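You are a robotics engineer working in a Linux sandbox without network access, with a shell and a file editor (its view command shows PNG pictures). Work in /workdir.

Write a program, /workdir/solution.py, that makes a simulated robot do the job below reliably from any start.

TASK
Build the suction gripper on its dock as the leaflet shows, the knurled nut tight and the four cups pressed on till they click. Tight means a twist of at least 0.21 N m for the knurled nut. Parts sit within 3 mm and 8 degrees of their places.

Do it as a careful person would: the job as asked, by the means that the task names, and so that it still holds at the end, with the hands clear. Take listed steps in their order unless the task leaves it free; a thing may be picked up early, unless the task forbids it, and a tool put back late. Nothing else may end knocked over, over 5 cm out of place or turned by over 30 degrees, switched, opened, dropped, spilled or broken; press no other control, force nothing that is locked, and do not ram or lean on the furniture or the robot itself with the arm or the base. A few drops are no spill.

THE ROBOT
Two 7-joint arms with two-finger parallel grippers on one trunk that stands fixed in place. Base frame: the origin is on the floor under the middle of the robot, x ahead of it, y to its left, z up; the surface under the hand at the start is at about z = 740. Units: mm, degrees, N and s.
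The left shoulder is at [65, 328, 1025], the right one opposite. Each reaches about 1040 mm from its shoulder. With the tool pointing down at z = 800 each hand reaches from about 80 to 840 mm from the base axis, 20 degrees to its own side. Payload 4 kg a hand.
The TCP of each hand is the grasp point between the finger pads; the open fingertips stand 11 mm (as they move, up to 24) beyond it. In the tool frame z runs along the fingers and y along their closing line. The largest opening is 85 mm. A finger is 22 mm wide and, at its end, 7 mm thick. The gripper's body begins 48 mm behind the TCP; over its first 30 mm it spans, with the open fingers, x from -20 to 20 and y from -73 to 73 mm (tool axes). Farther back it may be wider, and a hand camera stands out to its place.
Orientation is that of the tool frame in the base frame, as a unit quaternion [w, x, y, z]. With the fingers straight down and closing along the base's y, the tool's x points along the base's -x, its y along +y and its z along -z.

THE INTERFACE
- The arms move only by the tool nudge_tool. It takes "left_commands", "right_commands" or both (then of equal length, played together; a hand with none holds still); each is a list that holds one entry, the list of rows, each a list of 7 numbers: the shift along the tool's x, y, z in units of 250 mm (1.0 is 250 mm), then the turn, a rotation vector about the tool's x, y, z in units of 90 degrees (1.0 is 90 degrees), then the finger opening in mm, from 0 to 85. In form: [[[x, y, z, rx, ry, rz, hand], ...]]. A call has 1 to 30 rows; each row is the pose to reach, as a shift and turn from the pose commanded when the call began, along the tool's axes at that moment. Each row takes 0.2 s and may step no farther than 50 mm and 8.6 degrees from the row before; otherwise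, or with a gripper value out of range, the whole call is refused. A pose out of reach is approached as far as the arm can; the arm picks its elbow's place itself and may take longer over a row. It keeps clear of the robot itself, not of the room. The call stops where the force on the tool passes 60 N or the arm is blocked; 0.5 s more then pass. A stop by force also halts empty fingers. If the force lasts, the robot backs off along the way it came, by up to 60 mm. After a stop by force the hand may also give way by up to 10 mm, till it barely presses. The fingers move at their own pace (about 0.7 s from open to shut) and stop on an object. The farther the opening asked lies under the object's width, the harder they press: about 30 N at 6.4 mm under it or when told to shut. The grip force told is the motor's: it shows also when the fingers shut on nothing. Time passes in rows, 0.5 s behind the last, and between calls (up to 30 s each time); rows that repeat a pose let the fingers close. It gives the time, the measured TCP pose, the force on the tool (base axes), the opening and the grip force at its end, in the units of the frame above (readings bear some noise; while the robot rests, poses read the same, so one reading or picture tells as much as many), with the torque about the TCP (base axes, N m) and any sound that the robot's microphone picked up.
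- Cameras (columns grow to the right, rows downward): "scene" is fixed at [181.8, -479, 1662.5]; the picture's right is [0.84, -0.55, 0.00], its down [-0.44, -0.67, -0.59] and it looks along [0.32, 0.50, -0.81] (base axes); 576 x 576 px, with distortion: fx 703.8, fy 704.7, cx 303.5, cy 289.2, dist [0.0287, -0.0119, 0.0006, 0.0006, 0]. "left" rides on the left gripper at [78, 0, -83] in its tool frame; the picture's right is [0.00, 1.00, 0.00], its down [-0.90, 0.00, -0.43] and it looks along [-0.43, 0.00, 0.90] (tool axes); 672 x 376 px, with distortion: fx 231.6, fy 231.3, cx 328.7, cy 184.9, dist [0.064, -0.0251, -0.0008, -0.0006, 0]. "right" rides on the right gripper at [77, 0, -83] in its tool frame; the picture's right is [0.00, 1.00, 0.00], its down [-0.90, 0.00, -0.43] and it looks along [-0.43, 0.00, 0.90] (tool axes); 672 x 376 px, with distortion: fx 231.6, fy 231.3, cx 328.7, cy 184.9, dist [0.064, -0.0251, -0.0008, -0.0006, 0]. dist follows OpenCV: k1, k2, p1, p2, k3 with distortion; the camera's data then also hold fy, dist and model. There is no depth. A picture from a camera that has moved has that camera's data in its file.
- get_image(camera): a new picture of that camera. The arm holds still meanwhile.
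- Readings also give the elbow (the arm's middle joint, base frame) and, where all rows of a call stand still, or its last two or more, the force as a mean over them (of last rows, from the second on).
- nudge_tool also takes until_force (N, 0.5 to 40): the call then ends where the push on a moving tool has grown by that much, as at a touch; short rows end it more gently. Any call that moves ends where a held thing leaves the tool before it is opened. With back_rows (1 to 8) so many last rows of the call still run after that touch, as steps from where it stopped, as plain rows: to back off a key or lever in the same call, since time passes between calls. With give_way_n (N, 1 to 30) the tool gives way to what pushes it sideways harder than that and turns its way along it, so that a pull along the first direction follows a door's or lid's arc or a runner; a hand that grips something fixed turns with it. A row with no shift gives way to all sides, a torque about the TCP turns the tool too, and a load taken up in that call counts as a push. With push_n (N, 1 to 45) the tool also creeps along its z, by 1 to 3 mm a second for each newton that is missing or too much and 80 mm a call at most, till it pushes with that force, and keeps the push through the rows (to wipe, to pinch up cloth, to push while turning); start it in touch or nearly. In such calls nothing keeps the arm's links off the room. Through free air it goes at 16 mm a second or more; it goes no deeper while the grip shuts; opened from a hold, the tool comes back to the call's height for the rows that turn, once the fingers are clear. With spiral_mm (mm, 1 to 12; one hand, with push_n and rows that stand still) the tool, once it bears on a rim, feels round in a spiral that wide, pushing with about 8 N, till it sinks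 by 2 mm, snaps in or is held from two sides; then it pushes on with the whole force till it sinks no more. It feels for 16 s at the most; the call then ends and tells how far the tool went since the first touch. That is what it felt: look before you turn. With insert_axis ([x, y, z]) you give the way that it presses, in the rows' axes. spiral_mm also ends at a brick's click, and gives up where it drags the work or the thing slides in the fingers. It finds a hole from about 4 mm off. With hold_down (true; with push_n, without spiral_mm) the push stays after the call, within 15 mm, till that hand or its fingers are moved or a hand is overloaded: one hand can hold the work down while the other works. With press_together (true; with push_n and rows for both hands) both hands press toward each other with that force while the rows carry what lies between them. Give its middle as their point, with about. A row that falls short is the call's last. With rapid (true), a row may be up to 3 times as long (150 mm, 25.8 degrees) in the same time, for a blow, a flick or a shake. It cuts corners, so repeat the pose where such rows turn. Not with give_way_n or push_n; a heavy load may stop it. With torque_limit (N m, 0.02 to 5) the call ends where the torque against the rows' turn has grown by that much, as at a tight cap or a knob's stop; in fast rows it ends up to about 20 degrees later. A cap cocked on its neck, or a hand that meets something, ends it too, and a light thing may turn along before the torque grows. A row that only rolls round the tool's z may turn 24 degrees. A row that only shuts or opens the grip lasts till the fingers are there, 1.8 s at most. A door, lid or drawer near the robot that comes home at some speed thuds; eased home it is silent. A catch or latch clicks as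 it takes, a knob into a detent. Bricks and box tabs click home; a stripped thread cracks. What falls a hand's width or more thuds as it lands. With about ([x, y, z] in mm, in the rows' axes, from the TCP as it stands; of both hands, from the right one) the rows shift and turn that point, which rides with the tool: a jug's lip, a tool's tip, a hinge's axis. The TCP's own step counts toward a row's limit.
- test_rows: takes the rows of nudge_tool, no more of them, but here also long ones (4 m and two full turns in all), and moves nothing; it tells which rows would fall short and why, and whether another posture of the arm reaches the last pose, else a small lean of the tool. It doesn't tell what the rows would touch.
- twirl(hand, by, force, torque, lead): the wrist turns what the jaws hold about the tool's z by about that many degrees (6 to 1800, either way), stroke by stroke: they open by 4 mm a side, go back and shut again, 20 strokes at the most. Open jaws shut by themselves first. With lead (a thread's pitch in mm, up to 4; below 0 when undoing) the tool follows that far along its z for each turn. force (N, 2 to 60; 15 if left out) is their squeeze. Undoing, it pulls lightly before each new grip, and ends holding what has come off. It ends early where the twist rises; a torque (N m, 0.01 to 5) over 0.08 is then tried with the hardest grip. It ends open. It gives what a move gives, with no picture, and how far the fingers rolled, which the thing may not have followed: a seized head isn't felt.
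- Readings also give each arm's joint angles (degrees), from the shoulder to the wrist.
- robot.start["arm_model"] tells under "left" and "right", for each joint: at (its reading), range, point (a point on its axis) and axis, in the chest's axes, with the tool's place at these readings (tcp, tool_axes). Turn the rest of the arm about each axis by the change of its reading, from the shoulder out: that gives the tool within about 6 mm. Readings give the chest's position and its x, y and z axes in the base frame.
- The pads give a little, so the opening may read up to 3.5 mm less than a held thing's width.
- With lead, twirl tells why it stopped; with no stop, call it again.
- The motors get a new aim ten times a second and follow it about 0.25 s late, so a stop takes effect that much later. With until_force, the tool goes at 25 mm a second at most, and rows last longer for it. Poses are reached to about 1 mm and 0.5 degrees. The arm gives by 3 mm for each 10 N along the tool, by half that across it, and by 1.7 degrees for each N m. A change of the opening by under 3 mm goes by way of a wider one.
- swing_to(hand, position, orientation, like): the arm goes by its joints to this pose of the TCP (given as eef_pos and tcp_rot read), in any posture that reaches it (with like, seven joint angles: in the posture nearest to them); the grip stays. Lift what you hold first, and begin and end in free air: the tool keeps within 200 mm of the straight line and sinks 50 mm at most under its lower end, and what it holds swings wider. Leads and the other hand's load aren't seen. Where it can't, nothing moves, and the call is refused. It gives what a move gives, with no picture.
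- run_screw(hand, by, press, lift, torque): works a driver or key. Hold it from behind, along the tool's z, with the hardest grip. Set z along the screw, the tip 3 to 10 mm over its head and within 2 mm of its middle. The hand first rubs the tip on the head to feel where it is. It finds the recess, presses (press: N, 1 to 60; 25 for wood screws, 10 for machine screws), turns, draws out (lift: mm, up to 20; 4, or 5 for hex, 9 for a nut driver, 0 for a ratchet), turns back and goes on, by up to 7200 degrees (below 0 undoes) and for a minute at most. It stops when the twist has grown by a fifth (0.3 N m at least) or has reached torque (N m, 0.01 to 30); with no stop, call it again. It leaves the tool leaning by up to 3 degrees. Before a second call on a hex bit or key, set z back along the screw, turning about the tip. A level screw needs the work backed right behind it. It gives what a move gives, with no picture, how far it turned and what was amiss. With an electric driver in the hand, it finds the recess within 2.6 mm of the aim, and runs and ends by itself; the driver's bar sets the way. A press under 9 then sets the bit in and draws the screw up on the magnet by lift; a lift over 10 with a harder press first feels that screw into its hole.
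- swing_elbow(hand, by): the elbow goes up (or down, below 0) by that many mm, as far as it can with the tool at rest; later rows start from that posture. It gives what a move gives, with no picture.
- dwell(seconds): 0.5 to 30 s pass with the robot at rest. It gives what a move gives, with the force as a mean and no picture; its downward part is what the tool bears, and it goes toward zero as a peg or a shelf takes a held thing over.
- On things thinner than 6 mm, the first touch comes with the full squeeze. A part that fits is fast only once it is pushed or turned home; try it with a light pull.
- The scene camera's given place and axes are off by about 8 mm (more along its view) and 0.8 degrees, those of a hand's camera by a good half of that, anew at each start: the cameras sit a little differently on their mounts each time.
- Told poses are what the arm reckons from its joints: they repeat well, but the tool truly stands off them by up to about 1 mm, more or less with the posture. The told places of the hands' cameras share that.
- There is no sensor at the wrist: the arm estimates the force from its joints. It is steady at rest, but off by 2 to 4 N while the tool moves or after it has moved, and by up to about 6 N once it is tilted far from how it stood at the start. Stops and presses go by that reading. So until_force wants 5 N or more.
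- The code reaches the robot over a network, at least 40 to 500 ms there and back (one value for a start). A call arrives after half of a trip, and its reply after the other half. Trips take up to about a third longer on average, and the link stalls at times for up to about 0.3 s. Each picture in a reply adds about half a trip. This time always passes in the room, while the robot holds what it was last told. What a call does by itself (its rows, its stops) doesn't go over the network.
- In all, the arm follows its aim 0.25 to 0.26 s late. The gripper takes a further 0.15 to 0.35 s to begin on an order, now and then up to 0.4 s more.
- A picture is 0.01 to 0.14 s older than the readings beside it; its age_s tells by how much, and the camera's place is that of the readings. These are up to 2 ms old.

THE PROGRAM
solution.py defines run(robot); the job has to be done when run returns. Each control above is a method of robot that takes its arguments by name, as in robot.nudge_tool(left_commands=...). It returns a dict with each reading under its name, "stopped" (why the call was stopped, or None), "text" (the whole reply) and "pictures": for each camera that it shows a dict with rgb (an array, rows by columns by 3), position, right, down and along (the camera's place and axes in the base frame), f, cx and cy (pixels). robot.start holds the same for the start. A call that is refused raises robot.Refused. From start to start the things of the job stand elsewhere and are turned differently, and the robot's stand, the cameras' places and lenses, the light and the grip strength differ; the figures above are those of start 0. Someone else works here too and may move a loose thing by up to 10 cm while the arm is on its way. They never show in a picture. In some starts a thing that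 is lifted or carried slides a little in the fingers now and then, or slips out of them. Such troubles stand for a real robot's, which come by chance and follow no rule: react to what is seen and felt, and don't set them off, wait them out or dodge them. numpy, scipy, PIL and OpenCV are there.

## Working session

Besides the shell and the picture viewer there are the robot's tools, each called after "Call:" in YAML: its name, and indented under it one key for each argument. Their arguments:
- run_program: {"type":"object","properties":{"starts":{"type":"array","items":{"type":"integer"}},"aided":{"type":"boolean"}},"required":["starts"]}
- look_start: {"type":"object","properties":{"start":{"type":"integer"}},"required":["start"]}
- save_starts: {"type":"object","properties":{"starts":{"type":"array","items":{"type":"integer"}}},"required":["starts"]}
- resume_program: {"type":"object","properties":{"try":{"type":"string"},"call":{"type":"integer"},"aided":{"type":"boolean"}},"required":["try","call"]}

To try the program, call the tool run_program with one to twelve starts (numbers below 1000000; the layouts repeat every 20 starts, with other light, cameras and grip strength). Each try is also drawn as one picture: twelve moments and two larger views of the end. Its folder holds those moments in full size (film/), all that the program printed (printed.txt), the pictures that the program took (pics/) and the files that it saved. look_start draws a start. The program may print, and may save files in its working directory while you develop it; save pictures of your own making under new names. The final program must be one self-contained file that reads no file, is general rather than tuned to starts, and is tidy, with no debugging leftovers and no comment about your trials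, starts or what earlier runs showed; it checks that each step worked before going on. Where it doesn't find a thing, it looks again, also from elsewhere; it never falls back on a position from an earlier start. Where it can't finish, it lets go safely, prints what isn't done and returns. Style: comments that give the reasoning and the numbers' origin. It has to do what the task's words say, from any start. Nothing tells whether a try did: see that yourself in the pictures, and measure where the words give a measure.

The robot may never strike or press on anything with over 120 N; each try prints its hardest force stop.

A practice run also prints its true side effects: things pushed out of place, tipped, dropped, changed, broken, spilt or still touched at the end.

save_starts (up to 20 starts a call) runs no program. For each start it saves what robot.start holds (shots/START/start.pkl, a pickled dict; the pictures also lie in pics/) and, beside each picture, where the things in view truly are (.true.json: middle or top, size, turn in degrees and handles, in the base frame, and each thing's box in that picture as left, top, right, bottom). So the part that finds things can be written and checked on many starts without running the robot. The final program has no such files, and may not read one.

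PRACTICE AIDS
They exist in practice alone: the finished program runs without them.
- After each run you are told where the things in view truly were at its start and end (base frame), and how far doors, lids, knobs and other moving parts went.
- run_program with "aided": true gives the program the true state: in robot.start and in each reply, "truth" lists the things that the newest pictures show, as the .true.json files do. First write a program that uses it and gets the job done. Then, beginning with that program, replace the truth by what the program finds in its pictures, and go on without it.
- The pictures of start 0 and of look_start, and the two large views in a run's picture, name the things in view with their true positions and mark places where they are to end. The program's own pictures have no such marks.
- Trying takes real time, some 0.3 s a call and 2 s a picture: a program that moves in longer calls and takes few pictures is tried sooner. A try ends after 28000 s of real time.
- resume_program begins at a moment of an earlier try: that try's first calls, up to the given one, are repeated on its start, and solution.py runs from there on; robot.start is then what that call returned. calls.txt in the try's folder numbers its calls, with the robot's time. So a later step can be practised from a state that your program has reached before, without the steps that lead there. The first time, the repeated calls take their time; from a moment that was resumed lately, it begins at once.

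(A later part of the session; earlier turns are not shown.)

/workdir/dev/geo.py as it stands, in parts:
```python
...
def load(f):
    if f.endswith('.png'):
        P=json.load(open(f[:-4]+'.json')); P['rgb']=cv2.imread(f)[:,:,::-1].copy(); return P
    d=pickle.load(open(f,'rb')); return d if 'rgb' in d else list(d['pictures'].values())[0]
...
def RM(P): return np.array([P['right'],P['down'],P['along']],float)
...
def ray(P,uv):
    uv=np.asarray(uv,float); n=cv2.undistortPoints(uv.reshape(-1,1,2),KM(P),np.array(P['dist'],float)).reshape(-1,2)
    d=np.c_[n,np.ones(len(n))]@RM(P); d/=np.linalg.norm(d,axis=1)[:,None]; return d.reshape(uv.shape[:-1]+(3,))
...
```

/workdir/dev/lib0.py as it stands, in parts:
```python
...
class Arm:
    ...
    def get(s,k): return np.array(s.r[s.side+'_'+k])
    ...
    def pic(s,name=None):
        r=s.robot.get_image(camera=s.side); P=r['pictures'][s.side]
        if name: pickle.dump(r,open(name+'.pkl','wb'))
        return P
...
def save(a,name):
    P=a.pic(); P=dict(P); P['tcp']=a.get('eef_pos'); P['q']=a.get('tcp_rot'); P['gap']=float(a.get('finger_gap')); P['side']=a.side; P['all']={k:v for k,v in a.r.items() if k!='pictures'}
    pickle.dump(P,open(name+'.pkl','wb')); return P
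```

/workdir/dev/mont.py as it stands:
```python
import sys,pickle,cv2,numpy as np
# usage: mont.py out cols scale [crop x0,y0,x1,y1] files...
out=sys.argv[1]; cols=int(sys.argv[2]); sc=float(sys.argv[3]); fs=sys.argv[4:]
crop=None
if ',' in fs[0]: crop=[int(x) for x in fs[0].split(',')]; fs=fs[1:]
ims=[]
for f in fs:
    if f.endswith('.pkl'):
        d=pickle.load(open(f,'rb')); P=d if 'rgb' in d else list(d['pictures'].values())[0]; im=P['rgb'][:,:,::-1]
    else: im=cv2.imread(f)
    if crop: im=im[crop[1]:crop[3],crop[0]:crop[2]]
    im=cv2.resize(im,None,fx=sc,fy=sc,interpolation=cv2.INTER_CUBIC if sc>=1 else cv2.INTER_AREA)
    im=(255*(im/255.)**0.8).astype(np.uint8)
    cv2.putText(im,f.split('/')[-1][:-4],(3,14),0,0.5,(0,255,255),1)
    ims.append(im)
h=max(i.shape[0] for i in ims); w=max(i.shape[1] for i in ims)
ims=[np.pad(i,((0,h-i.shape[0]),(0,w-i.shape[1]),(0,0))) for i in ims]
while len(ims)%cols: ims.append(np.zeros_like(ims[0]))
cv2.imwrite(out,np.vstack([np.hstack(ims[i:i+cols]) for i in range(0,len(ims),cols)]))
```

Call:
run_program:
  starts: [0]
  aided: true

```text
start 0: the program ran to its end; ended at 133 s after 73 calls; force stops 0; side effects: none; picture: runs/005_start0/film.png
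truly, at the start (base frame, mm): marker sleeve middle [444.0, 233.0, 763.0], turned 104.0 degrees; bumper ring middle [380.0, 368.0, 749.0], turned 128.0 degrees; manifold middle [446.0, 526.0, 756.0], turned -58.0 degrees; stem retainer middle [592.0, 257.0, 749.0], turned -36.0 degrees; bronze filter middle [574.0, 110.0, 749.0], turned 14.0 degrees; cup stem middle [354.0, 157.0, 765.0], turned 39.0 degrees; bronze filter middle [409.0, 83.0, 749.0], turned -122.0 degrees; cup stem middle [749.0, -193.0, 765.0], turned -125.0 degrees; bronze filter middle [649.0, -41.0, 749.0], turned -30.0 degrees; cup stem middle [632.0, 110.0, 765.0], turned -88.0 degrees; bronze filter middle [664.0, -86.0, 749.0], turned 41.0 degrees; cup stem middle [487.0, 75.0, 765.0], turned 48.0 degrees; knurled nut middle [384.0, 216.0, 747.0], turned -97.0 degrees; suction cup middle [612.0, 47.0, 758.0], turned 142.0 degrees; suction cup middle [378.0, -112.0, 758.0], turned 147.0 degrees; suction cup middle [575.0, -290.0, 758.0], turned -114.0 degrees
truly, at the end (base frame, mm): marker sleeve middle [444.0, 233.0, 763.0], turned 104.0 degrees; manifold middle [446.0, 526.0, 756.0], turned -58.0 degrees; bronze filter middle [574.0, 110.0, 749.0], turned 14.0 degrees; cup stem middle [354.0, 157.0, 765.0], turned 39.0 degrees; bronze filter middle [409.0, 83.0, 749.0], turned -122.0 degrees; cup stem middle [749.0, -193.0, 765.0], turned -125.0 degrees; bronze filter middle [649.0, -41.0, 749.0], turned -30.0 degrees; cup stem middle [632.0, 110.0, 765.0], turned -88.0 degrees; bronze filter middle [664.0, -86.0, 749.0], turned 41.0 degrees; cup stem middle [487.0, 75.0, 765.0], turned 48.0 degrees; knurled nut middle [384.0, 216.0, 747.0], turned -97.0 degrees; suction cup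 middle [612.0, 47.0, 758.0], turned 142.0 degrees; suction cup middle [378.0, -112.0, 758.0], turned 147.0 degrees; suction cup middle [575.0, -290.0, 758.0], turned -114.0 degrees; suction cup middle [480.0, -289.0, 758.0], turned 40.0 degrees; parts board middle [518.0, -102.0, 751.0], turned -91.0 degrees
 t 17.3 err [-0.44  0.7   0.51] [ 0.11 -0.11 -0.34] j [ 19  31  -3  77   2  71 -22] F [0.7 0.  0.6]
 t 21.6 err [-0.3  -0.27 -0.49] [ 0.08 -0.08  0.16] j [ 15  30 -25  83  13  70  48] F [-0.7  0.   0.6]
 t 24.5 err [-0.11  0.1   0.01] [-0.07 -0.25 -0.08] j [ -2  24 -45  97  19  66 112] F [ 0.5 -0.8 -0.1]
 t 27.6 err [-0.1   0.12 -0.16] [-0.19 -0.01 -0.08] j [-16  26 -33 100  -7  53  80] F [-0.7  0.4 -0.3]
 t 31.4 err [0.72 0.2  0.21] [ 0.05  0.04 -0.22] j [ 58  11  26 121  18  29 -46] F [-1.  -1.7  1.3]
 t 34.9 err [ 0.4   0.06 -0.39] [-0.08 -0.08  0.08] j [ 42  23  38  95 -16  67 -90] F [-0.3  0.2  0.3]
 t 37.3 err [-0.69 -0.27  0.04] [ 0.2  -0.01 -0.03] j [  52   46   48   70  -19   93 -138] F [1.2 0.7 0.6]
 t 40.1 err [-0.3  -0.8  -0.01] [ 0.01 -0.02 -0.08] j [ -1  27  13 105 -36  60 -56] F [-1.   0.6 -1.3]
 t 43.6 err [ 0.   -0.2  -0.51] [-0.16  0.07 -0.2 ] j [ 15  66   0  25  -7 113 -16] F [-0.7  0.9 -0.8]
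dock1 t 68.0 err [-2.88  4.6   0.23] [-0.99 -1.2   2.38] j [ 59  68  44  48  -4 107  51] F [-0.5  2.1  2.7]
stem t 74.0 err [-4.02 -2.44 -5.05] [-1.12 -1.42  2.31] j [ 58  57  49  94 -32  82  30] F [1.4 2.4 0.3]
nut t 79.6 err [-6.58 -2.18 -5.49] [-1.09 -1.45  2.28] j [ 53  41  47 122 -40  44  49] F [-0.8  1.2  1.1]
ring t 85.6 err [-12.12  -1.85  -8.32] [-1.24 -1.33  2.27] j [ 25  50  58 115 -45  66  37] F [1.6 0.9 0. ]
man1 t 92.4 err [-18.53  -0.5  -11.  ] [-1.19 -1.35  2.2 ] j [ -13   38   45  139 -101   46  141] F [-2.  -1.8 -0.4]
man2 t 98.9 err [-19.7    2.01  -9.96] [-1.28 -1.28  2.19] j [-11  62  49  73 -38  94  20] F [ 0.4  1.1 -0.8]
ret1 t 105.4 err [-8.03  7.44 -0.05] [-1.22 -1.35  2.24] j [ 21  63  44  60 -40  90   7] F [-0.6  1.4  0.4]
cup t 112.3 err [ 91.44 116.56   4.65] [-1.94 -7.77 11.38] j [ 27  69 -14  42  -1  98 -27] F [0.2 2.8 1.8]
 t 125.4 err [ 0.3   0.15 -0.19] [-0.11 -0.06 -0.25] j [ 13  20  -1 104 -75  65 -63] F [ 0.9  2.5 -2. ]
```

```bash
cd /workdir; R=$(ls -d runs/* | tail -1); python3 dev/mont.py tmp/m.png 3 0.95 $R/{dock1,stem,nut,ring,man1,man2,ret1,cup,grip0,grip1,grip2,g20}.pkl
```

```text
(no output)
```

View /workdir/tmp/m.png

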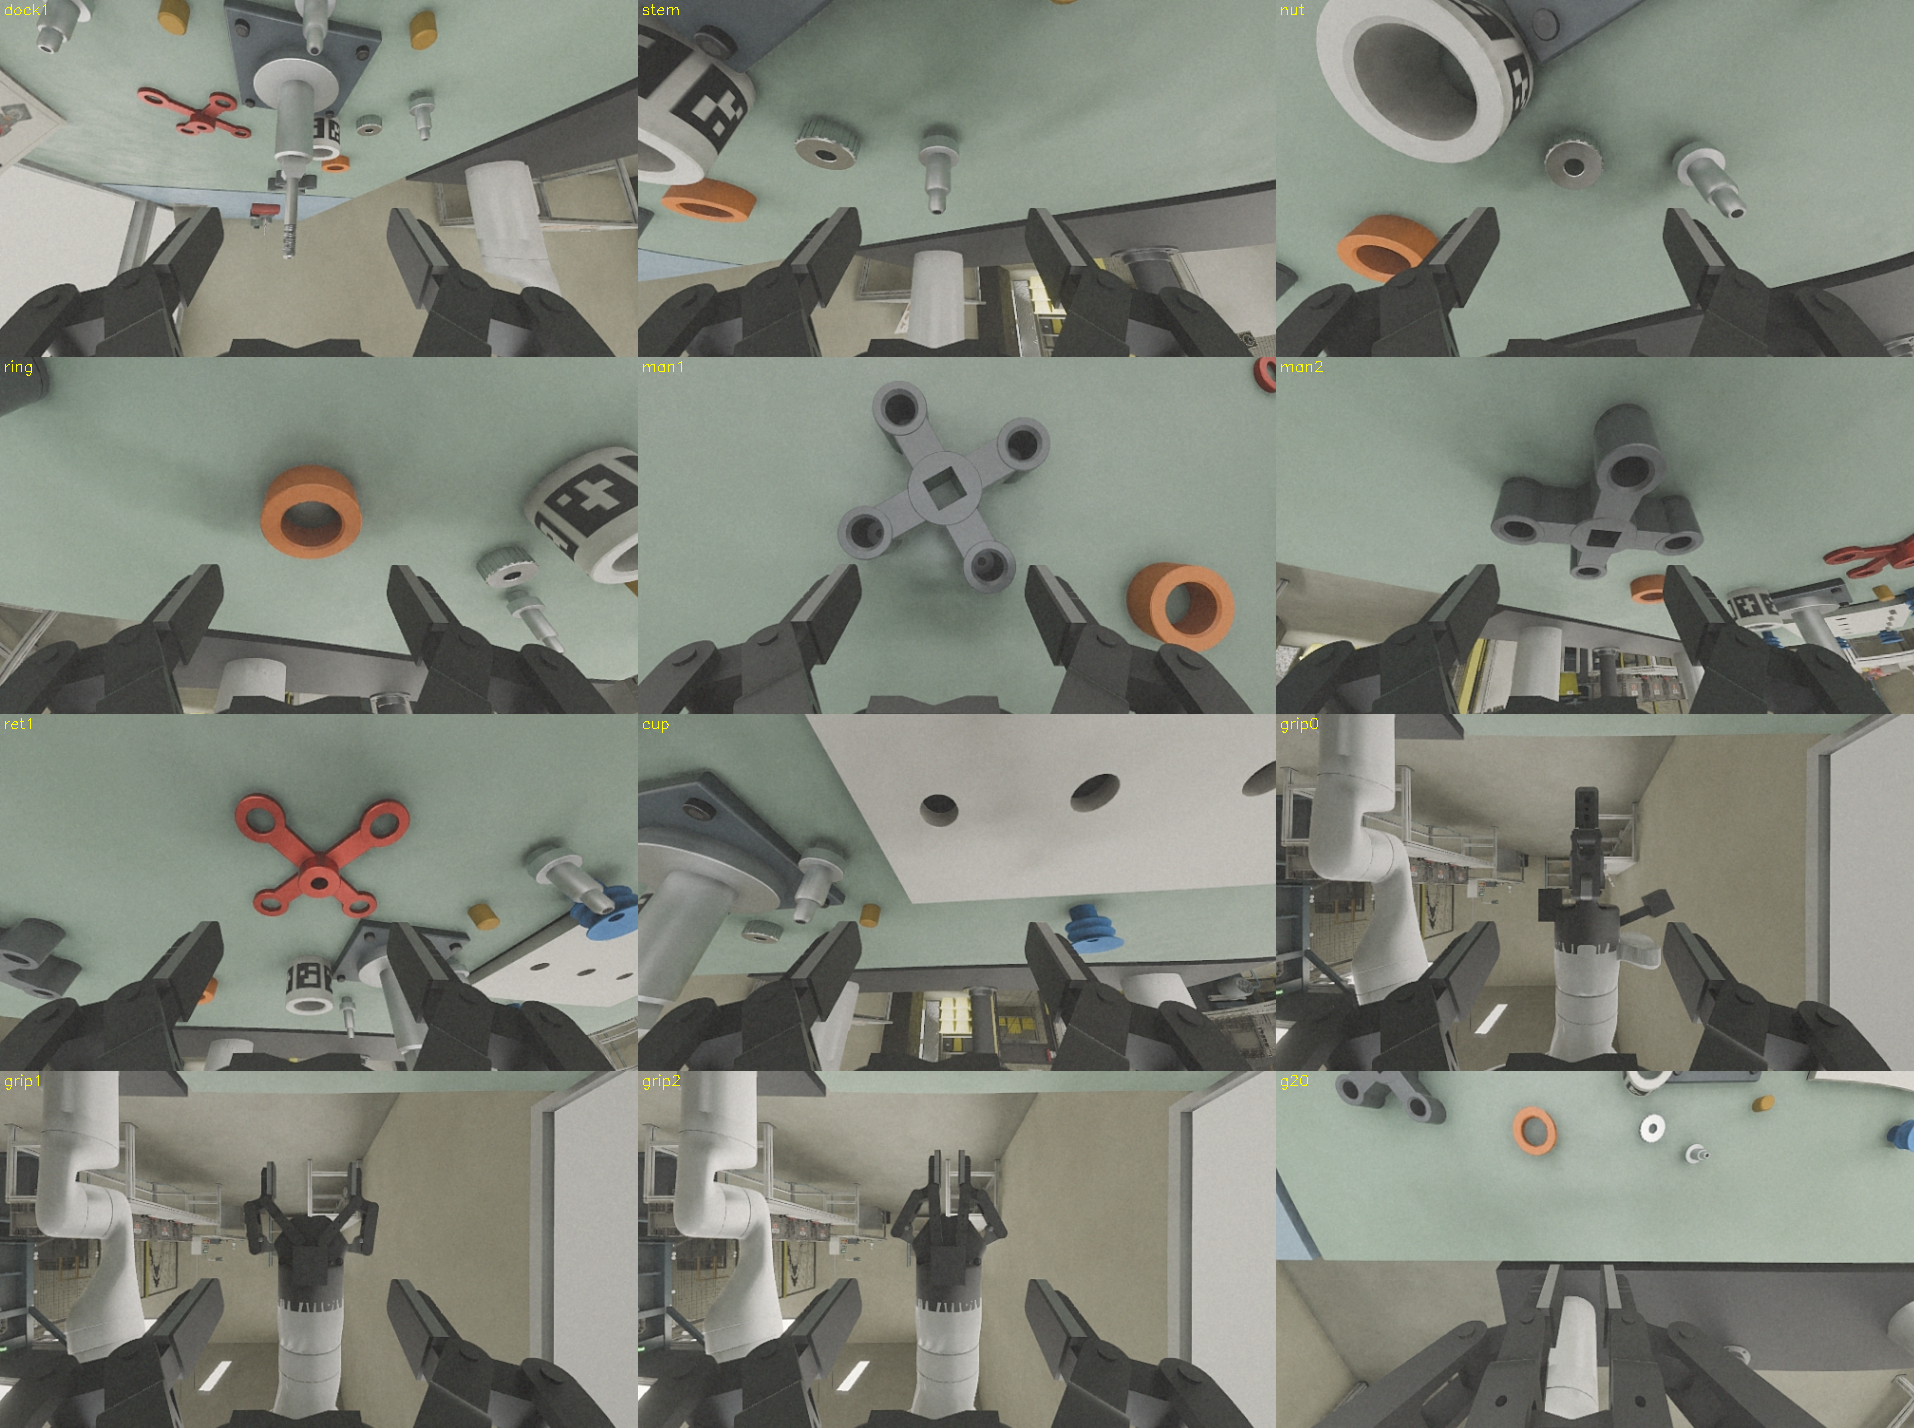

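```bash
cd /workdir; cat >> dev/geo.py <<'E'
from scipy.spatial.transform import Rotation as Rot
from scipy.optimize import least_squares
def corr(P,c):
    """c: shift (camera axes, mm), turn (camera axes, deg)"""
    Q=dict(P); M=RM(P); u,_,vt=np.linalg.svd(M); M=u@vt
    Q['position']=np.array(P['position'])+M.T@c[:3]; M=(M.T@Rot.from_rotvec(c[3:6],degrees=True).as_matrix()).T
    Q['right'],Q['down'],Q['along']=M; return Q
def ba(Ps,verbose=True):
    sift=cv2.SIFT_create(contrastThreshold=0.02); F=[]
    for P in Ps:
        g=cv2.cvtColor(P['rgb'],cv2.COLOR_RGB2GRAY); m=np.ones_like(g); m[212:,:245]=0; m[212:,400:]=0; m[345:]=0
        k,d=sift.detectAndCompute(g,m); F.append((np.array([x.pt for x in k])-0.25,d))
    pairs=[]
    for i in range(len(Ps)):
        for j in range(i):
            mm=[a for a,b in cv2.BFMatcher().knnMatch(F[i][1],F[j][1],k=2) if a.distance<0.75*b.distance]
            if mm: pairs.append((i,j,F[i][0][[a.queryIdx for a in mm]],F[j][0][[a.trainIdx for a in mm]]))
    def res(c):
        Q=[corr(P,c) for P in Ps]; o=[]
        for i,j,a,b in pairs:
            r1,r2=ray(Q[i],a),ray(Q[j],b); t=Q[i]['position']-Q[j]['position']; n1=np.cross(t,r2); n2=np.cross(t,r1)
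            o.append(231*np.sum(n1*r1,1)/np.sqrt((n1**2).sum(1)+(n2**2).sum(1)))
        return np.concatenate(o)
    c=np.zeros(6)
    for s in (3,1,0.3): c=least_squares(res,c,loss='cauchy',f_scale=s).x
    r=res(c)
    if verbose: print('ba',c,len(r),(abs(r)<1).sum(),np.median(abs(r)))
    return c
E
cat > tmp/a.py <<'E'
import sys; sys.path.insert(0,'dev')
from geo import *
R='runs/005_start0/'
Ps=[load(R+'c%d.pkl'%i) for i in range(9)]
c=ba(Ps); ba(Ps[:5]); ba(Ps[4:])
np.save('tmp/c0.npy',c)
P=Ps[0]; print(P['position'],P['right'],P['tcp'],P['q'])
for P in Ps[:3]:
    q=P['q']; Rt=Rot.from_quat([*q[1:],q[0]]).as_matrix(); Q=corr(P,c); print(Rt.T@(P['position']-P['tcp']),Rt.T@(Q['position']-P['tcp']))
E
python3 tmp/a.py
```

```text
ba [ 5.51  8.67 13.29  0.56 -0.38 -0.39] 1377 412 9.010298633071823
ba [ 3.67  7.09  0.01  0.24 -0.06 -0.94] 482 207 2.350050918770655
ba [ 7.57  6.53 44.4   0.49 -0.59  0.86] 325 60 22.789867928760472
[ 618.5  148.  1057.6] [-0.01 -1.   -0.  ] [542.3 148.2 975.5] [-0.  1. -0.  0.]
[ 76.36  -0.42 -81.95] [ 62.81   5.1  -73.7 ]
[ 77.28   1.3  -81.91] [ 63.72   6.79 -73.65]
[ 78.42   0.66 -81.98] [ 64.87   6.16 -73.72]
```

```bash
cd /workdir; mkdir -p src; cat > src/10_geometry.py <<'E'
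# ---------------------------------------------------------------- geometry

X, Y, Z = np.eye(3)


def turn(axis, degrees):
    return Rotation.from_rotvec(np.radians(degrees) * unit(axis)).as_matrix()


def turn_by(vector):
    return Rotation.from_rotvec(vector, degrees=True).as_matrix()


def turn_between(a, b):
    """Rotation vector in degrees, in a's axes, that takes the axes a to the axes b."""
    return Rotation.from_matrix(a.T @ b).as_rotvec(degrees=True)


def norm(v):
    return float(np.linalg.norm(v))


def unit(v):
    v = np.asarray(v, float)
    return v / np.maximum(np.linalg.norm(v, axis=-1, keepdims=True), 1e-9)


def heading(v):
    return float(np.degrees(np.arctan2(v[1], v[0])))


def towards(degrees):
    return np.array([np.cos(np.radians(degrees)), np.sin(np.radians(degrees)), 0.0])


def wrap(degrees, period=360.0):
    return (degrees + period / 2) % period - period / 2


def apart(a, b):
    """Distance in the table's plane."""
    return norm(np.subtract(a[:2], b[:2]))


def at_height(p, z):
    return np.array([p[0], p[1], z], float)


class Pose:
    """Place p and axes R (columns) of a frame."""

    def __init__(self, p, R=np.eye(3)):
        self.p, self.R = np.array(p, float), np.array(R, float)

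    def __call__(self, points):
        return np.asarray(points, float) @ self.R.T + self.p

    def __mul__(self, other):
        return Pose(self(other.p), self.R @ other.R)

    def local(self, points):
        return (np.asarray(points, float) - self.p) @ self.R

    def inverse(self):
        return Pose(-self.p @ self.R, self.R.T)

    def shifted(self, by):
        return Pose(self.p + by, self.R)

    @property
    def axis(self):
        return self.R[:, 2]

    @property
    def yaw(self):
        return heading(self.R[:, 0])

    @property
    def tilt(self):
        return float(np.degrees(np.arccos(np.clip(self.R[2, 2], -1, 1))))


def segment_points(a, b, step):
    a, b = np.asarray(a, float), np.asarray(b, float)
    n = max(1, int(norm(b - a) / step))
    return a + np.outer((np.arange(n) + 0.5) / n, b - a), np.tile(unit(b - a), (n, 1))


class Lathe:
    """A turned body about a line along z; outer and bore are lists of (z, radius)."""

    def __init__(self, outer, bore=(), at=(0, 0)):
        self.outer, self.bore = np.array(outer, float), np.array(bore, float).reshape(-1, 2)
        self.at = at_height(at, 0)

    def inside(self, points, grow=0.0):
        r = np.hypot(points[..., 0] - self.at[0], points[..., 1] - self.at[1])
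        z = points[..., 2]
        found = (z > self.outer[0, 0] - grow) & (z < self.outer[-1, 0] + grow)
        found &= r < np.interp(z, *self.outer.T) + grow
        if len(self.bore):
            found &= r > np.interp(z, *self.bore.T, left=-99) - grow
        return found

    def rings(self, profile, step):
        for z, r in profile:
            a = np.linspace(0, 2 * np.pi, max(12, int(2 * np.pi * r / step)), endpoint=False)
            yield (self.at + np.c_[r * np.cos(a), r * np.sin(a), np.full_like(a, z)],
                   np.c_[-np.sin(a), np.cos(a), np.zeros_like(a)])

    def edges(self, eye, step):
        """Points and tangents of the rims, and of the lines where the walls turn from the eye."""
        yield from self.rings(np.vstack([self.outer, self.bore]), step)
        eye = eye - self.at
        for (z0, r0), (z1, r1) in zip(self.outer, self.outer[1:]):
            if z1 - z0 > 1.5:
                c = (r0 + (r1 - r0) / (z1 - z0) * (eye[2] - z0)) / max(norm(eye[:2]), 1e-6)
                if abs(c) < 1:
                    for side in (-1, 1):
                        out = towards(heading(eye) + side * np.degrees(np.arccos(c)))
                        yield segment_points(self.at + r0 * out + z0 * Z, self.at + r1 * out + z1 * Z, step)

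    def hulls(self):
        """Corner points of convex pieces that make up the body (its bore left out)."""
        rings = [p for p, _ in self.rings(self.outer, self.outer[:, 1].max() / 4)]
        return [np.vstack(pair) for pair in zip(rings, rings[1:])]


class Block:
    """A box between two corners; with hollow, a box cut out of the solid's other pieces."""

    def __init__(self, low, high, hollow=False):
        self.low, self.high, self.hollow = np.array(low, float), np.array(high, float), hollow
        self.corners = np.array(list(itertools.product(*zip(low, high))), float)

    def inside(self, points, grow=0.0):
        return np.all((points > self.low - grow) & (points < self.high + grow), axis=-1)

    def edges(self, eye, step):
        for a, b in itertools.combinations(self.corners, 2):
            if np.count_nonzero(a != b) == 1:
                yield segment_points(a, b, step)

    def hulls(self):
        return [] if self.hollow else [self.corners]


class Solid:
    """A shape made of turned bodies and boxes, in its own frame."""

    def __init__(self, *pieces):
        self.pieces = pieces
        self.hulls = [hull for piece in pieces for hull in piece.hulls()]
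        self.points = np.vstack(self.hulls)
        low, high = self.points.min(0), self.points.max(0)
        self.middle, self.height, self.span = (low + high) / 2, high[2], norm(high - low)

    def inside(self, points, grow=0.0):
        found = np.zeros(points.shape[:-1], bool)
        for piece in self.pieces:
            if getattr(piece, "hollow", False):
                found &= ~piece.inside(points, -grow)
            else:
                found |= piece.inside(points, grow)
        return found

    def hides(self, points, eye):
        """Which of the points the solid hides from the eye (all in the solid's frame)."""
        way = unit(eye - points)
        first = np.maximum(np.sum((self.middle - points) * way, 1) - self.span / 2, 0)
        steps = np.r_[0.5, 1.0, np.arange(1.6, self.span, max(1.5, self.span / 60))]
        along = first[:, None] + steps
        return self.inside(points[:, None] + along[..., None] * way[:, None], -0.12).any(1)

    def visible_edges(self, eye, step):
        points, tangents = map(np.vstack, zip(*(e for piece in self.pieces for e in piece.edges(eye, step))))
        # A true edge has material on well under half of the ways round it.
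        a = unit(np.cross(tangents, [0.31, 0.23, 0.92]))
        b = np.cross(tangents, a)
        angles = np.linspace(0, 2 * np.pi, 16, endpoint=False)[:, None, None]
        filled = self.inside(points + 0.3 * (np.cos(angles) * a + np.sin(angles) * b)).mean(0)
        keep = (filled > 0.05) & (filled < 0.9) & ~self.hides(points, eye)
        flat = np.abs(filled - 0.5) < 0.04
        if len(self.pieces) > 1:
            # Where two pieces lie flush there is no edge to see.
            keep &= ~(flat & (np.abs(tangents[:, 2]) < 0.01))
        return points[keep], tangents[keep]
E
cat > src/00_head.py <<'E'
import itertools

import cv2
import numpy as np
from scipy import ndimage
from scipy.optimize import minimize
from scipy.spatial.transform import Rotation

E
cat > src/20_view.py <<'E'
# ---------------------------------------------------------------- pictures


class View:
    """One picture with its camera. mount corrects the told place of the camera."""

    def __init__(self, picture, mount=Pose((0, 0, 0)), gap=85.0):
        self.rgb = np.asarray(picture["rgb"])
        self.size = np.array(self.rgb.shape[1::-1])
        self.focal = np.array([picture["f"], picture.get("fy", picture["f"])], float)
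        self.centre = np.array([picture["cx"], picture["cy"]], float)
        self.dist = np.array(picture.get("dist", np.zeros(5)), float)
        u, _, vt = np.linalg.svd(np.array([picture[k] for k in ("right", "down", "along")], float).T)
        self.told = Pose(picture["position"], u @ vt)
        self.camera = self.told * mount
        self.gap = gap
        self.smooth = cv2.GaussianBlur(self.rgb.astype(np.float32), (0, 0), 0.7)

    @property
    def eye(self):
        return self.camera.p

    def pixels(self, points):
        """Pixels of points that are given in the camera's frame."""
        depth = np.maximum(points[..., 2], 1.0)
        x, y = points[..., 0] / depth, points[..., 1] / depth
        # The lens's formula folds back outside the picture, so it is held at the corners' value.
        r2 = np.minimum(x * x + y * y, 2.8)
        k1, k2, p1, p2, k3 = self.dist
        radial = 1 + r2 * (k1 + r2 * (k2 + r2 * k3))
        return np.stack([x * radial + 2 * p1 * x * y + p2 * (r2 + 2 * x * x),
                         y * radial + 2 * p2 * x * y + p1 * (r2 + 2 * y * y)], -1) * self.focal + self.centre

    def project(self, points):
        return self.pixels(self.camera.local(points))

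    def rays(self, uv):
        uv = np.asarray(uv, float)
        xy = (uv - self.centre) / self.focal
        for _ in range(8):
            xy = xy + (uv - self.pixels(np.append(xy, np.ones_like(xy[..., :1]), -1) * 100)) / self.focal
        return unit(np.append(xy, np.ones_like(xy[..., :1]), -1)) @ self.camera.R.T

    def on_level(self, uv, z):
        rays = self.rays(uv)
        return self.eye + rays * ((z - self.eye[2]) / np.minimum(rays[..., 2:], -0.02))

    def holds(self, uv, margin=2):
        return np.all((uv >= margin) & (uv <= self.size - 1 - margin), axis=-1)


def sample(image, uv):
    """The image's values at pixels (rows by columns by 2), interpolated."""
    uv = np.clip(uv, -2000, 2000).astype(np.float32)
    return cv2.remap(image, uv[..., 0], uv[..., 1], cv2.INTER_LINEAR, borderMode=cv2.BORDER_REPLICATE)
E
cat > dev/tools.py <<'E'
import glob,pickle,json,sys,os
SRC=''.join(open(f).read()+'\n\n' for f in sorted(glob.glob('/workdir/src/*.py')))
exec(compile(SRC,'src','exec'))
np.set_printoptions(precision=2,suppress=True,linewidth=200)
def loadpic(f):
    if f.endswith('.png'):
        P=json.load(open(f[:-4]+'.json')); P['rgb']=cv2.imread(f)[:,:,::-1].copy(); return P
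    d=pickle.load(open(f,'rb')); return d if 'rgb' in d else list(d['pictures'].values())[0]
def mountof(c): return Pose(c[:3],turn_by(c[3:6]))
def crop(v,things,centre,half,S=5,dots=True,gam=0.8,label=None,step=None):
    c=np.round(v.project(np.array(centre,float))).astype(int)
    M=np.array([[S,0,-S*(c[0]-half)],[0,S,-S*(c[1]-half)]],float); n=int(2*half*S)
    im=cv2.warpAffine(v.rgb,M,(n,n),flags=cv2.INTER_CUBIC); im=(255*(im/255.)**gam).astype(np.uint8)
    if dots:
        for sol,pose in things:
            p,_=sol.visible_edges(pose.local(v.eye),step or norm(v.eye-pose.p)/v.focal[0]*2.5)
            for u in (v.project(pose(p))-(c-half))*S:
                cv2.circle(im,(int(u[0]*16),int(u[1]*16)),14,(255,0,255),-1,cv2.LINE_AA,4)
    if label: cv2.putText(im,str(label),(3,14),0,0.5,(255,255,0),1)
    return im
def sheet(ims,cols,out='/workdir/tmp/m.png'):
    h=max(i.shape[0] for i in ims); w=max(i.shape[1] for i in ims)
    ims=[np.pad(i,((0,h-i.shape[0]),(0,w-i.shape[1]),(0,0))) for i in ims]
    while len(ims)%cols: ims.append(np.zeros_like(ims[0]))
    cv2.imwrite(out,np.vstack([np.hstack(ims[i:i+cols]) for i in range(0,len(ims),cols)])[:,:,::-1])
E
cat > tmp/a.py <<'E'
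exec(open('dev/tools.py').read())
R='runs/005_start0/'
V={n:View(loadpic(R+n+'.pkl')) for n in ['c0','c1','c5','c8','dock1','cup']}
dock=Solid(Block((-55,-55,0),(55,55,10)),Lathe([(10,35),(20,35),(20,15.5),(82,15.5)]),Block((-9,-9,82),(9,9,100)),Lathe([(100,4),(158,4)]))
P=Pose((479,147.5,740))
sheet([crop(V[n],[(dock,P)],(479,147.5,800 if n!='dock1' else 830),h,S=300/h) for n,h in [('c0',60),('c1',60),('c5',60),('c8',60),('dock1',140),('cup',150)]],3)
E
python3 tmp/a.py
```

```text
(no output)
```

View /workdir/tmp/m.png

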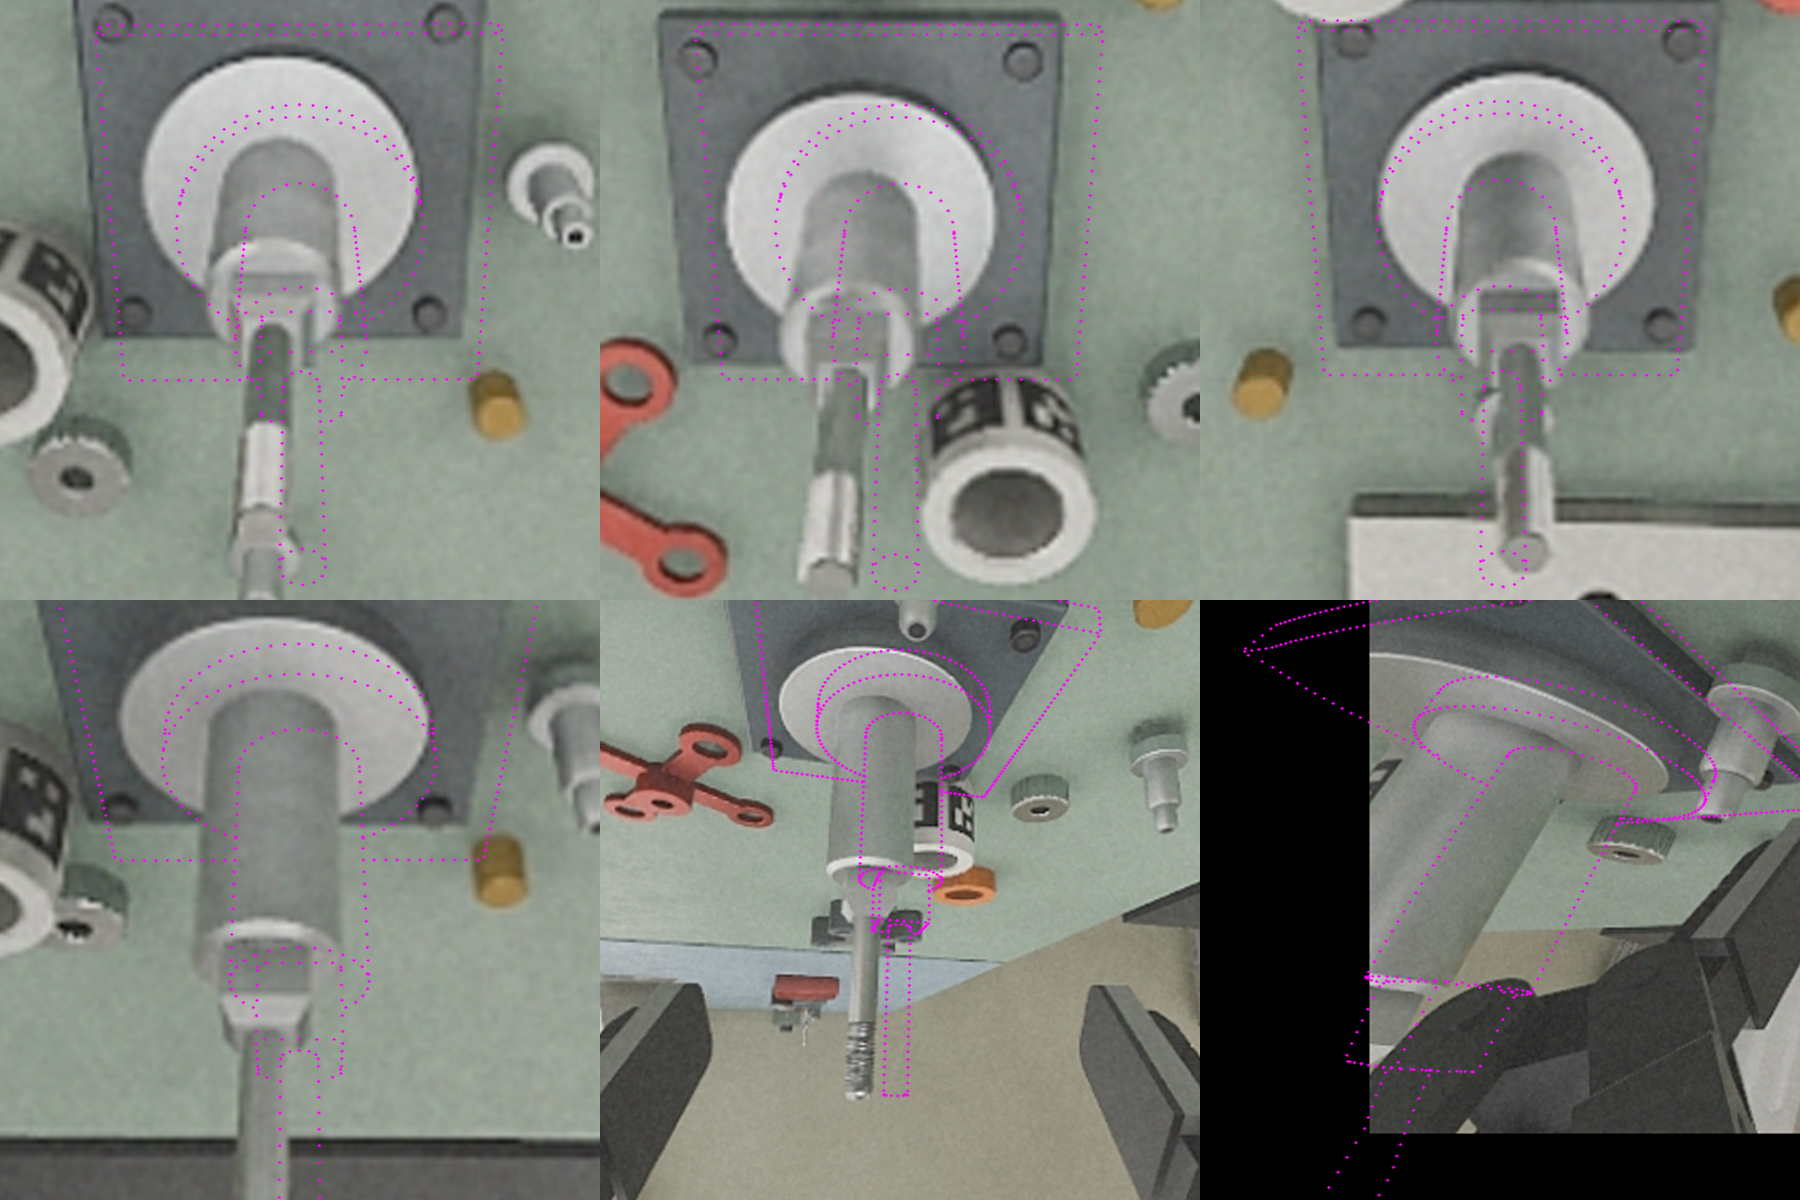

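```bash
cd /workdir; cat > src/15_hand.py <<'E'
# ---------------------------------------------------------------- the hand's shape

CAMERA = Pose((77, 0, -82), np.array([[0, -0.903, -0.4295], [1, 0, 0], [0, -0.4295, 0.903]]))


def fingertips(gap):
    """How far the tips stand beyond the TCP: 11 mm when open; they swing on 57.5 mm links."""
    return float(11 + np.sqrt(57.5 ** 2 - (min(gap, 85) / 2 - 5.5) ** 2) - 44)


def finger_boxes(gap):
    """The two fingers from the tips back to the knuckles, as boxes in the tool's frame."""
    half, tip = gap / 2, fingertips(gap)
    boxes = []
    for wide, inner, outer, back, front in ((11, 0, 7.5, 38, 0), (9, 0, 13, 38, 7), (9, 0, 17, 45, 24),
                                            (20, 0, 17, 62, 37), (15, 0, 32, 80, 41)):
        boxes.append(((-wide, half + inner, tip - back), (wide, half + outer, tip - front)))
        boxes.append(((-wide, -half - outer, tip - back), (wide, -half - inner, tip - front)))
    return boxes


def hand_boxes(gap):
    """The whole hand: fingers, links, body, wrist, the box on its back and the cameras."""
    links = max(63, gap / 2 + 32)
    return np.array(finger_boxes(gap) + [
        ((-20, -links, -100), (20, links, -48)), ((-40, -44, -160), (40, 44, -72)),
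        ((-48, -48, -350), (48, 48, -135)), ((-60, -25, -125), (0, 25, -80)),
        ((0, -25, -125), (112, 25, -72)), ((0, -48, -180), (102, 48, -125))], float)
E
cat >> src/20_view.py <<'E'


def paint(view, hulls, scale=1, corner=(0, 0), size=None):
    """Mask of convex pieces that are given in the camera's frame."""
    mask = np.zeros(tuple(view.size[::-1] if size is None else size[::-1]), np.uint8)
    for hull in hulls:
        uv = (view.pixels(hull) - corner + 0.5) * scale - 0.5
        cv2.fillConvexPoly(mask, cv2.convexHull((np.clip(uv, -9000, 9000) * 16).astype(np.int32)), 1, shift=4)
    return mask > 0


def hand_mask(view, gap):
    """Where the hand hides the room in its own camera's picture."""
    boxes = finger_boxes(gap) + [((-20, -74, -75), (20, 74, -48))]
    mask = paint(view, [CAMERA.local(Block(*box).corners) for box in boxes])
    return ndimage.binary_dilation(mask, iterations=2)


# ---------------------------------------------------------------- fitting edges


def drawn_edges(view, solid, pose, hidden=None):
    """Visible edge points of a solid (in its own frame), with their pixels and normals there."""
    step = max(0.8, 1.5 * norm(view.eye - pose(solid.middle)) / view.focal[0])
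    points, tangents = solid.visible_edges(pose.local(view.eye), step)
    uv = view.project(pose(points))
    along = view.project(pose(points + 0.2 * tangents)) - uv
    keep = view.holds(uv, 4) & (view.camera.local(pose(points))[:, 2] > 20)
    keep &= np.linalg.norm(along, axis=1) > 0.03 / step
    column, row = np.round(uv[keep]).astype(int).T
    keep[keep] = ~(view.hidden if hidden is None else hidden)[row, column]
    return points[keep], uv[keep], unit(along[keep] @ [[0, 1], [-1, 0]])


def nearest_edges(view, uv, normals, reach):
    """For each point the likeliest edge along its normal: how far off in pixels, and how clear."""
    t = np.arange(-np.ceil(reach) - 1, np.ceil(reach) + 1.1, 0.5)
    profile = sample(view.smooth, uv[:, None] + t[:, None] * normals[:, None])
    slope = np.linalg.norm(profile[:, 2:] - profile[:, :-2], axis=2)
    before, here, after = slope[:, :-2], slope[:, 1:-1], slope[:, 2:]
    clear = here ** 2 / (here ** 2 + EDGE_SLOPE ** 2) * ((here >= before) & (here > after))
    best = np.argmax(clear * np.exp(-0.5 * (1.5 * t[2:-2] / reach) ** 2), 1)
    pick = np.arange(len(uv)), best
    bend = np.minimum(before[pick] - 2 * here[pick] + after[pick], -1e-3)
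    return t[2:-2][best] + np.clip(0.25 * (before[pick] - after[pick]) / bend, -0.3, 0.3), clear[pick]


EDGE_SLOPE = 10.0  # colour change per pixel that counts as half clear; the grain gives 2 to 5


def best_shift(view, uv, normals, reach):
    """The shift in pixels that lays most of the points on edges that run their way."""
    steps = np.arange(-reach, reach + 0.1)
    shifts = np.stack(np.meshgrid(steps, steps), -1).reshape(-1, 1, 2)
    thin = slice(None, None, 1 + len(uv) // 300)
    uv, normals = uv[thin] + shifts, normals[thin]
    slope = np.linalg.norm(sample(view.smooth, uv + normals) - sample(view.smooth, uv - normals), axis=2)
    return shifts[np.argmax((slope / (slope + 4 * EDGE_SLOPE)).sum(1)), 0]


def fit_edges(views, solid, place, spread, reaches=(3, 2, 1.5, 1), search=0, mount=None):
    """Fits a solid's edges to those in the pictures.

    place(x) is the solid's pose, and mount(x), if given, the camera's correction; x starts at 0 and is
    expected within spread. Returns x and the share of the drawn edges that the pictures bear out.
    """
    x, spread = np.zeros(len(spread)), np.asarray(spread, float)
    support = 0.0
    for number, reach in enumerate(((search,) if search else ()) + tuple(reaches)):
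        marks = []
        for view in views:
            if mount:
                view.camera = view.told * mount(x)
            points, uv, normals = drawn_edges(view, solid, place(x))
            if len(points) < 8:
                continue
            if search and number == 0:
                off, clear = normals @ best_shift(view, uv, normals, reach), np.ones(len(uv))
            else:
                off, clear = nearest_edges(view, uv, normals, reach)
            marks.append((view, points, uv + off[:, None] * normals, normals, clear))
        if not marks:
            return x, 0.0
        clear = np.concatenate([mark[4] for mark in marks])

        def misses(x):
            pose, correction = place(x), mount(x) if mount else None
            return np.concatenate([
                np.sum((view.pixels((view.told * correction if mount else view.camera).local(pose(points)))
                        - goal) * normals, 1) for view, points, goal, normals, _ in marks])

        slopes = np.stack([(misses(x + step) - misses(x)) for step in np.diag(spread / 100)], 1) * 100 / spread
        for _ in range(5):
            miss = misses(x)
            weight = clear / (1 + (miss / (0.35 * reach)) ** 2)
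            x = x - np.linalg.solve((slopes.T * weight) @ slopes + np.diag(1 / spread ** 2),
                                    (slopes.T * weight) @ miss + x / spread ** 2)
        support = float(np.mean(clear * (np.abs(misses(x)) < 0.8)))
    if mount:
        for view in views:
            view.camera = view.told * mount(x)
    return x, support
E
python3 - <<'E'
import re
s=open('/workdir/src/20_view.py').read()
s=s.replace("        self.gap = gap\n","        self.hidden = hand_mask(self, gap)\n")
open('/workdir/src/20_view.py','w').write(s)
E
cat > tmp/a.py <<'E'
exec(open('dev/tools.py').read())
R='runs/005_start0/'
V={n:View(loadpic(R+n+'.pkl')) for n in ['c%d'%i for i in range(9)]+['dock1','cup','stem','nut']}
C=[V['c%d'%i] for i in range(9)]
def mk(w=55,h=10,rf=39,hf=22): return Solid(Block((-w,-w,0),(w,w,h)),Lathe([(h,rf),(hf,rf),(hf,16),(84,16)]))
dock=mk()
place=lambda x:Pose(np.array([479,147.5,740])+x[:3],turn(Z,x[3]))
x,s=fit_edges(C,dock,place,[10,10,3,5,4,4,4,.5,.5,.5],search=14,mount=lambda x:mountof(x[4:]),reaches=(4,3,2,1.5,1,1))
print(x,s)
for v in V.values(): v.camera=v.told*mountof(x[4:])
P=place(x)
dock=Solid(*dock.pieces,Block((-10,-10,84),(10,10,100)),Lathe([(100,4),(158,4)]))
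sheet([crop(V[n],[(dock,P)],(479,147.5,800 if n!='dock1' else 830),h,S=300/h) for n,h in [('c0',60),('c1',60),('c4',60),('c8',60),('dock1',140),('cup',150)]],3)
E
time python3 tmp/a.py
```

```text
[ 7.81  2.99 -1.26  0.8   2.75  1.35  2.36 -0.64  0.06 -0.99] 0.627573549747467
real	0m1.943s
user	0m1.829s
sys	0m0.276s
```

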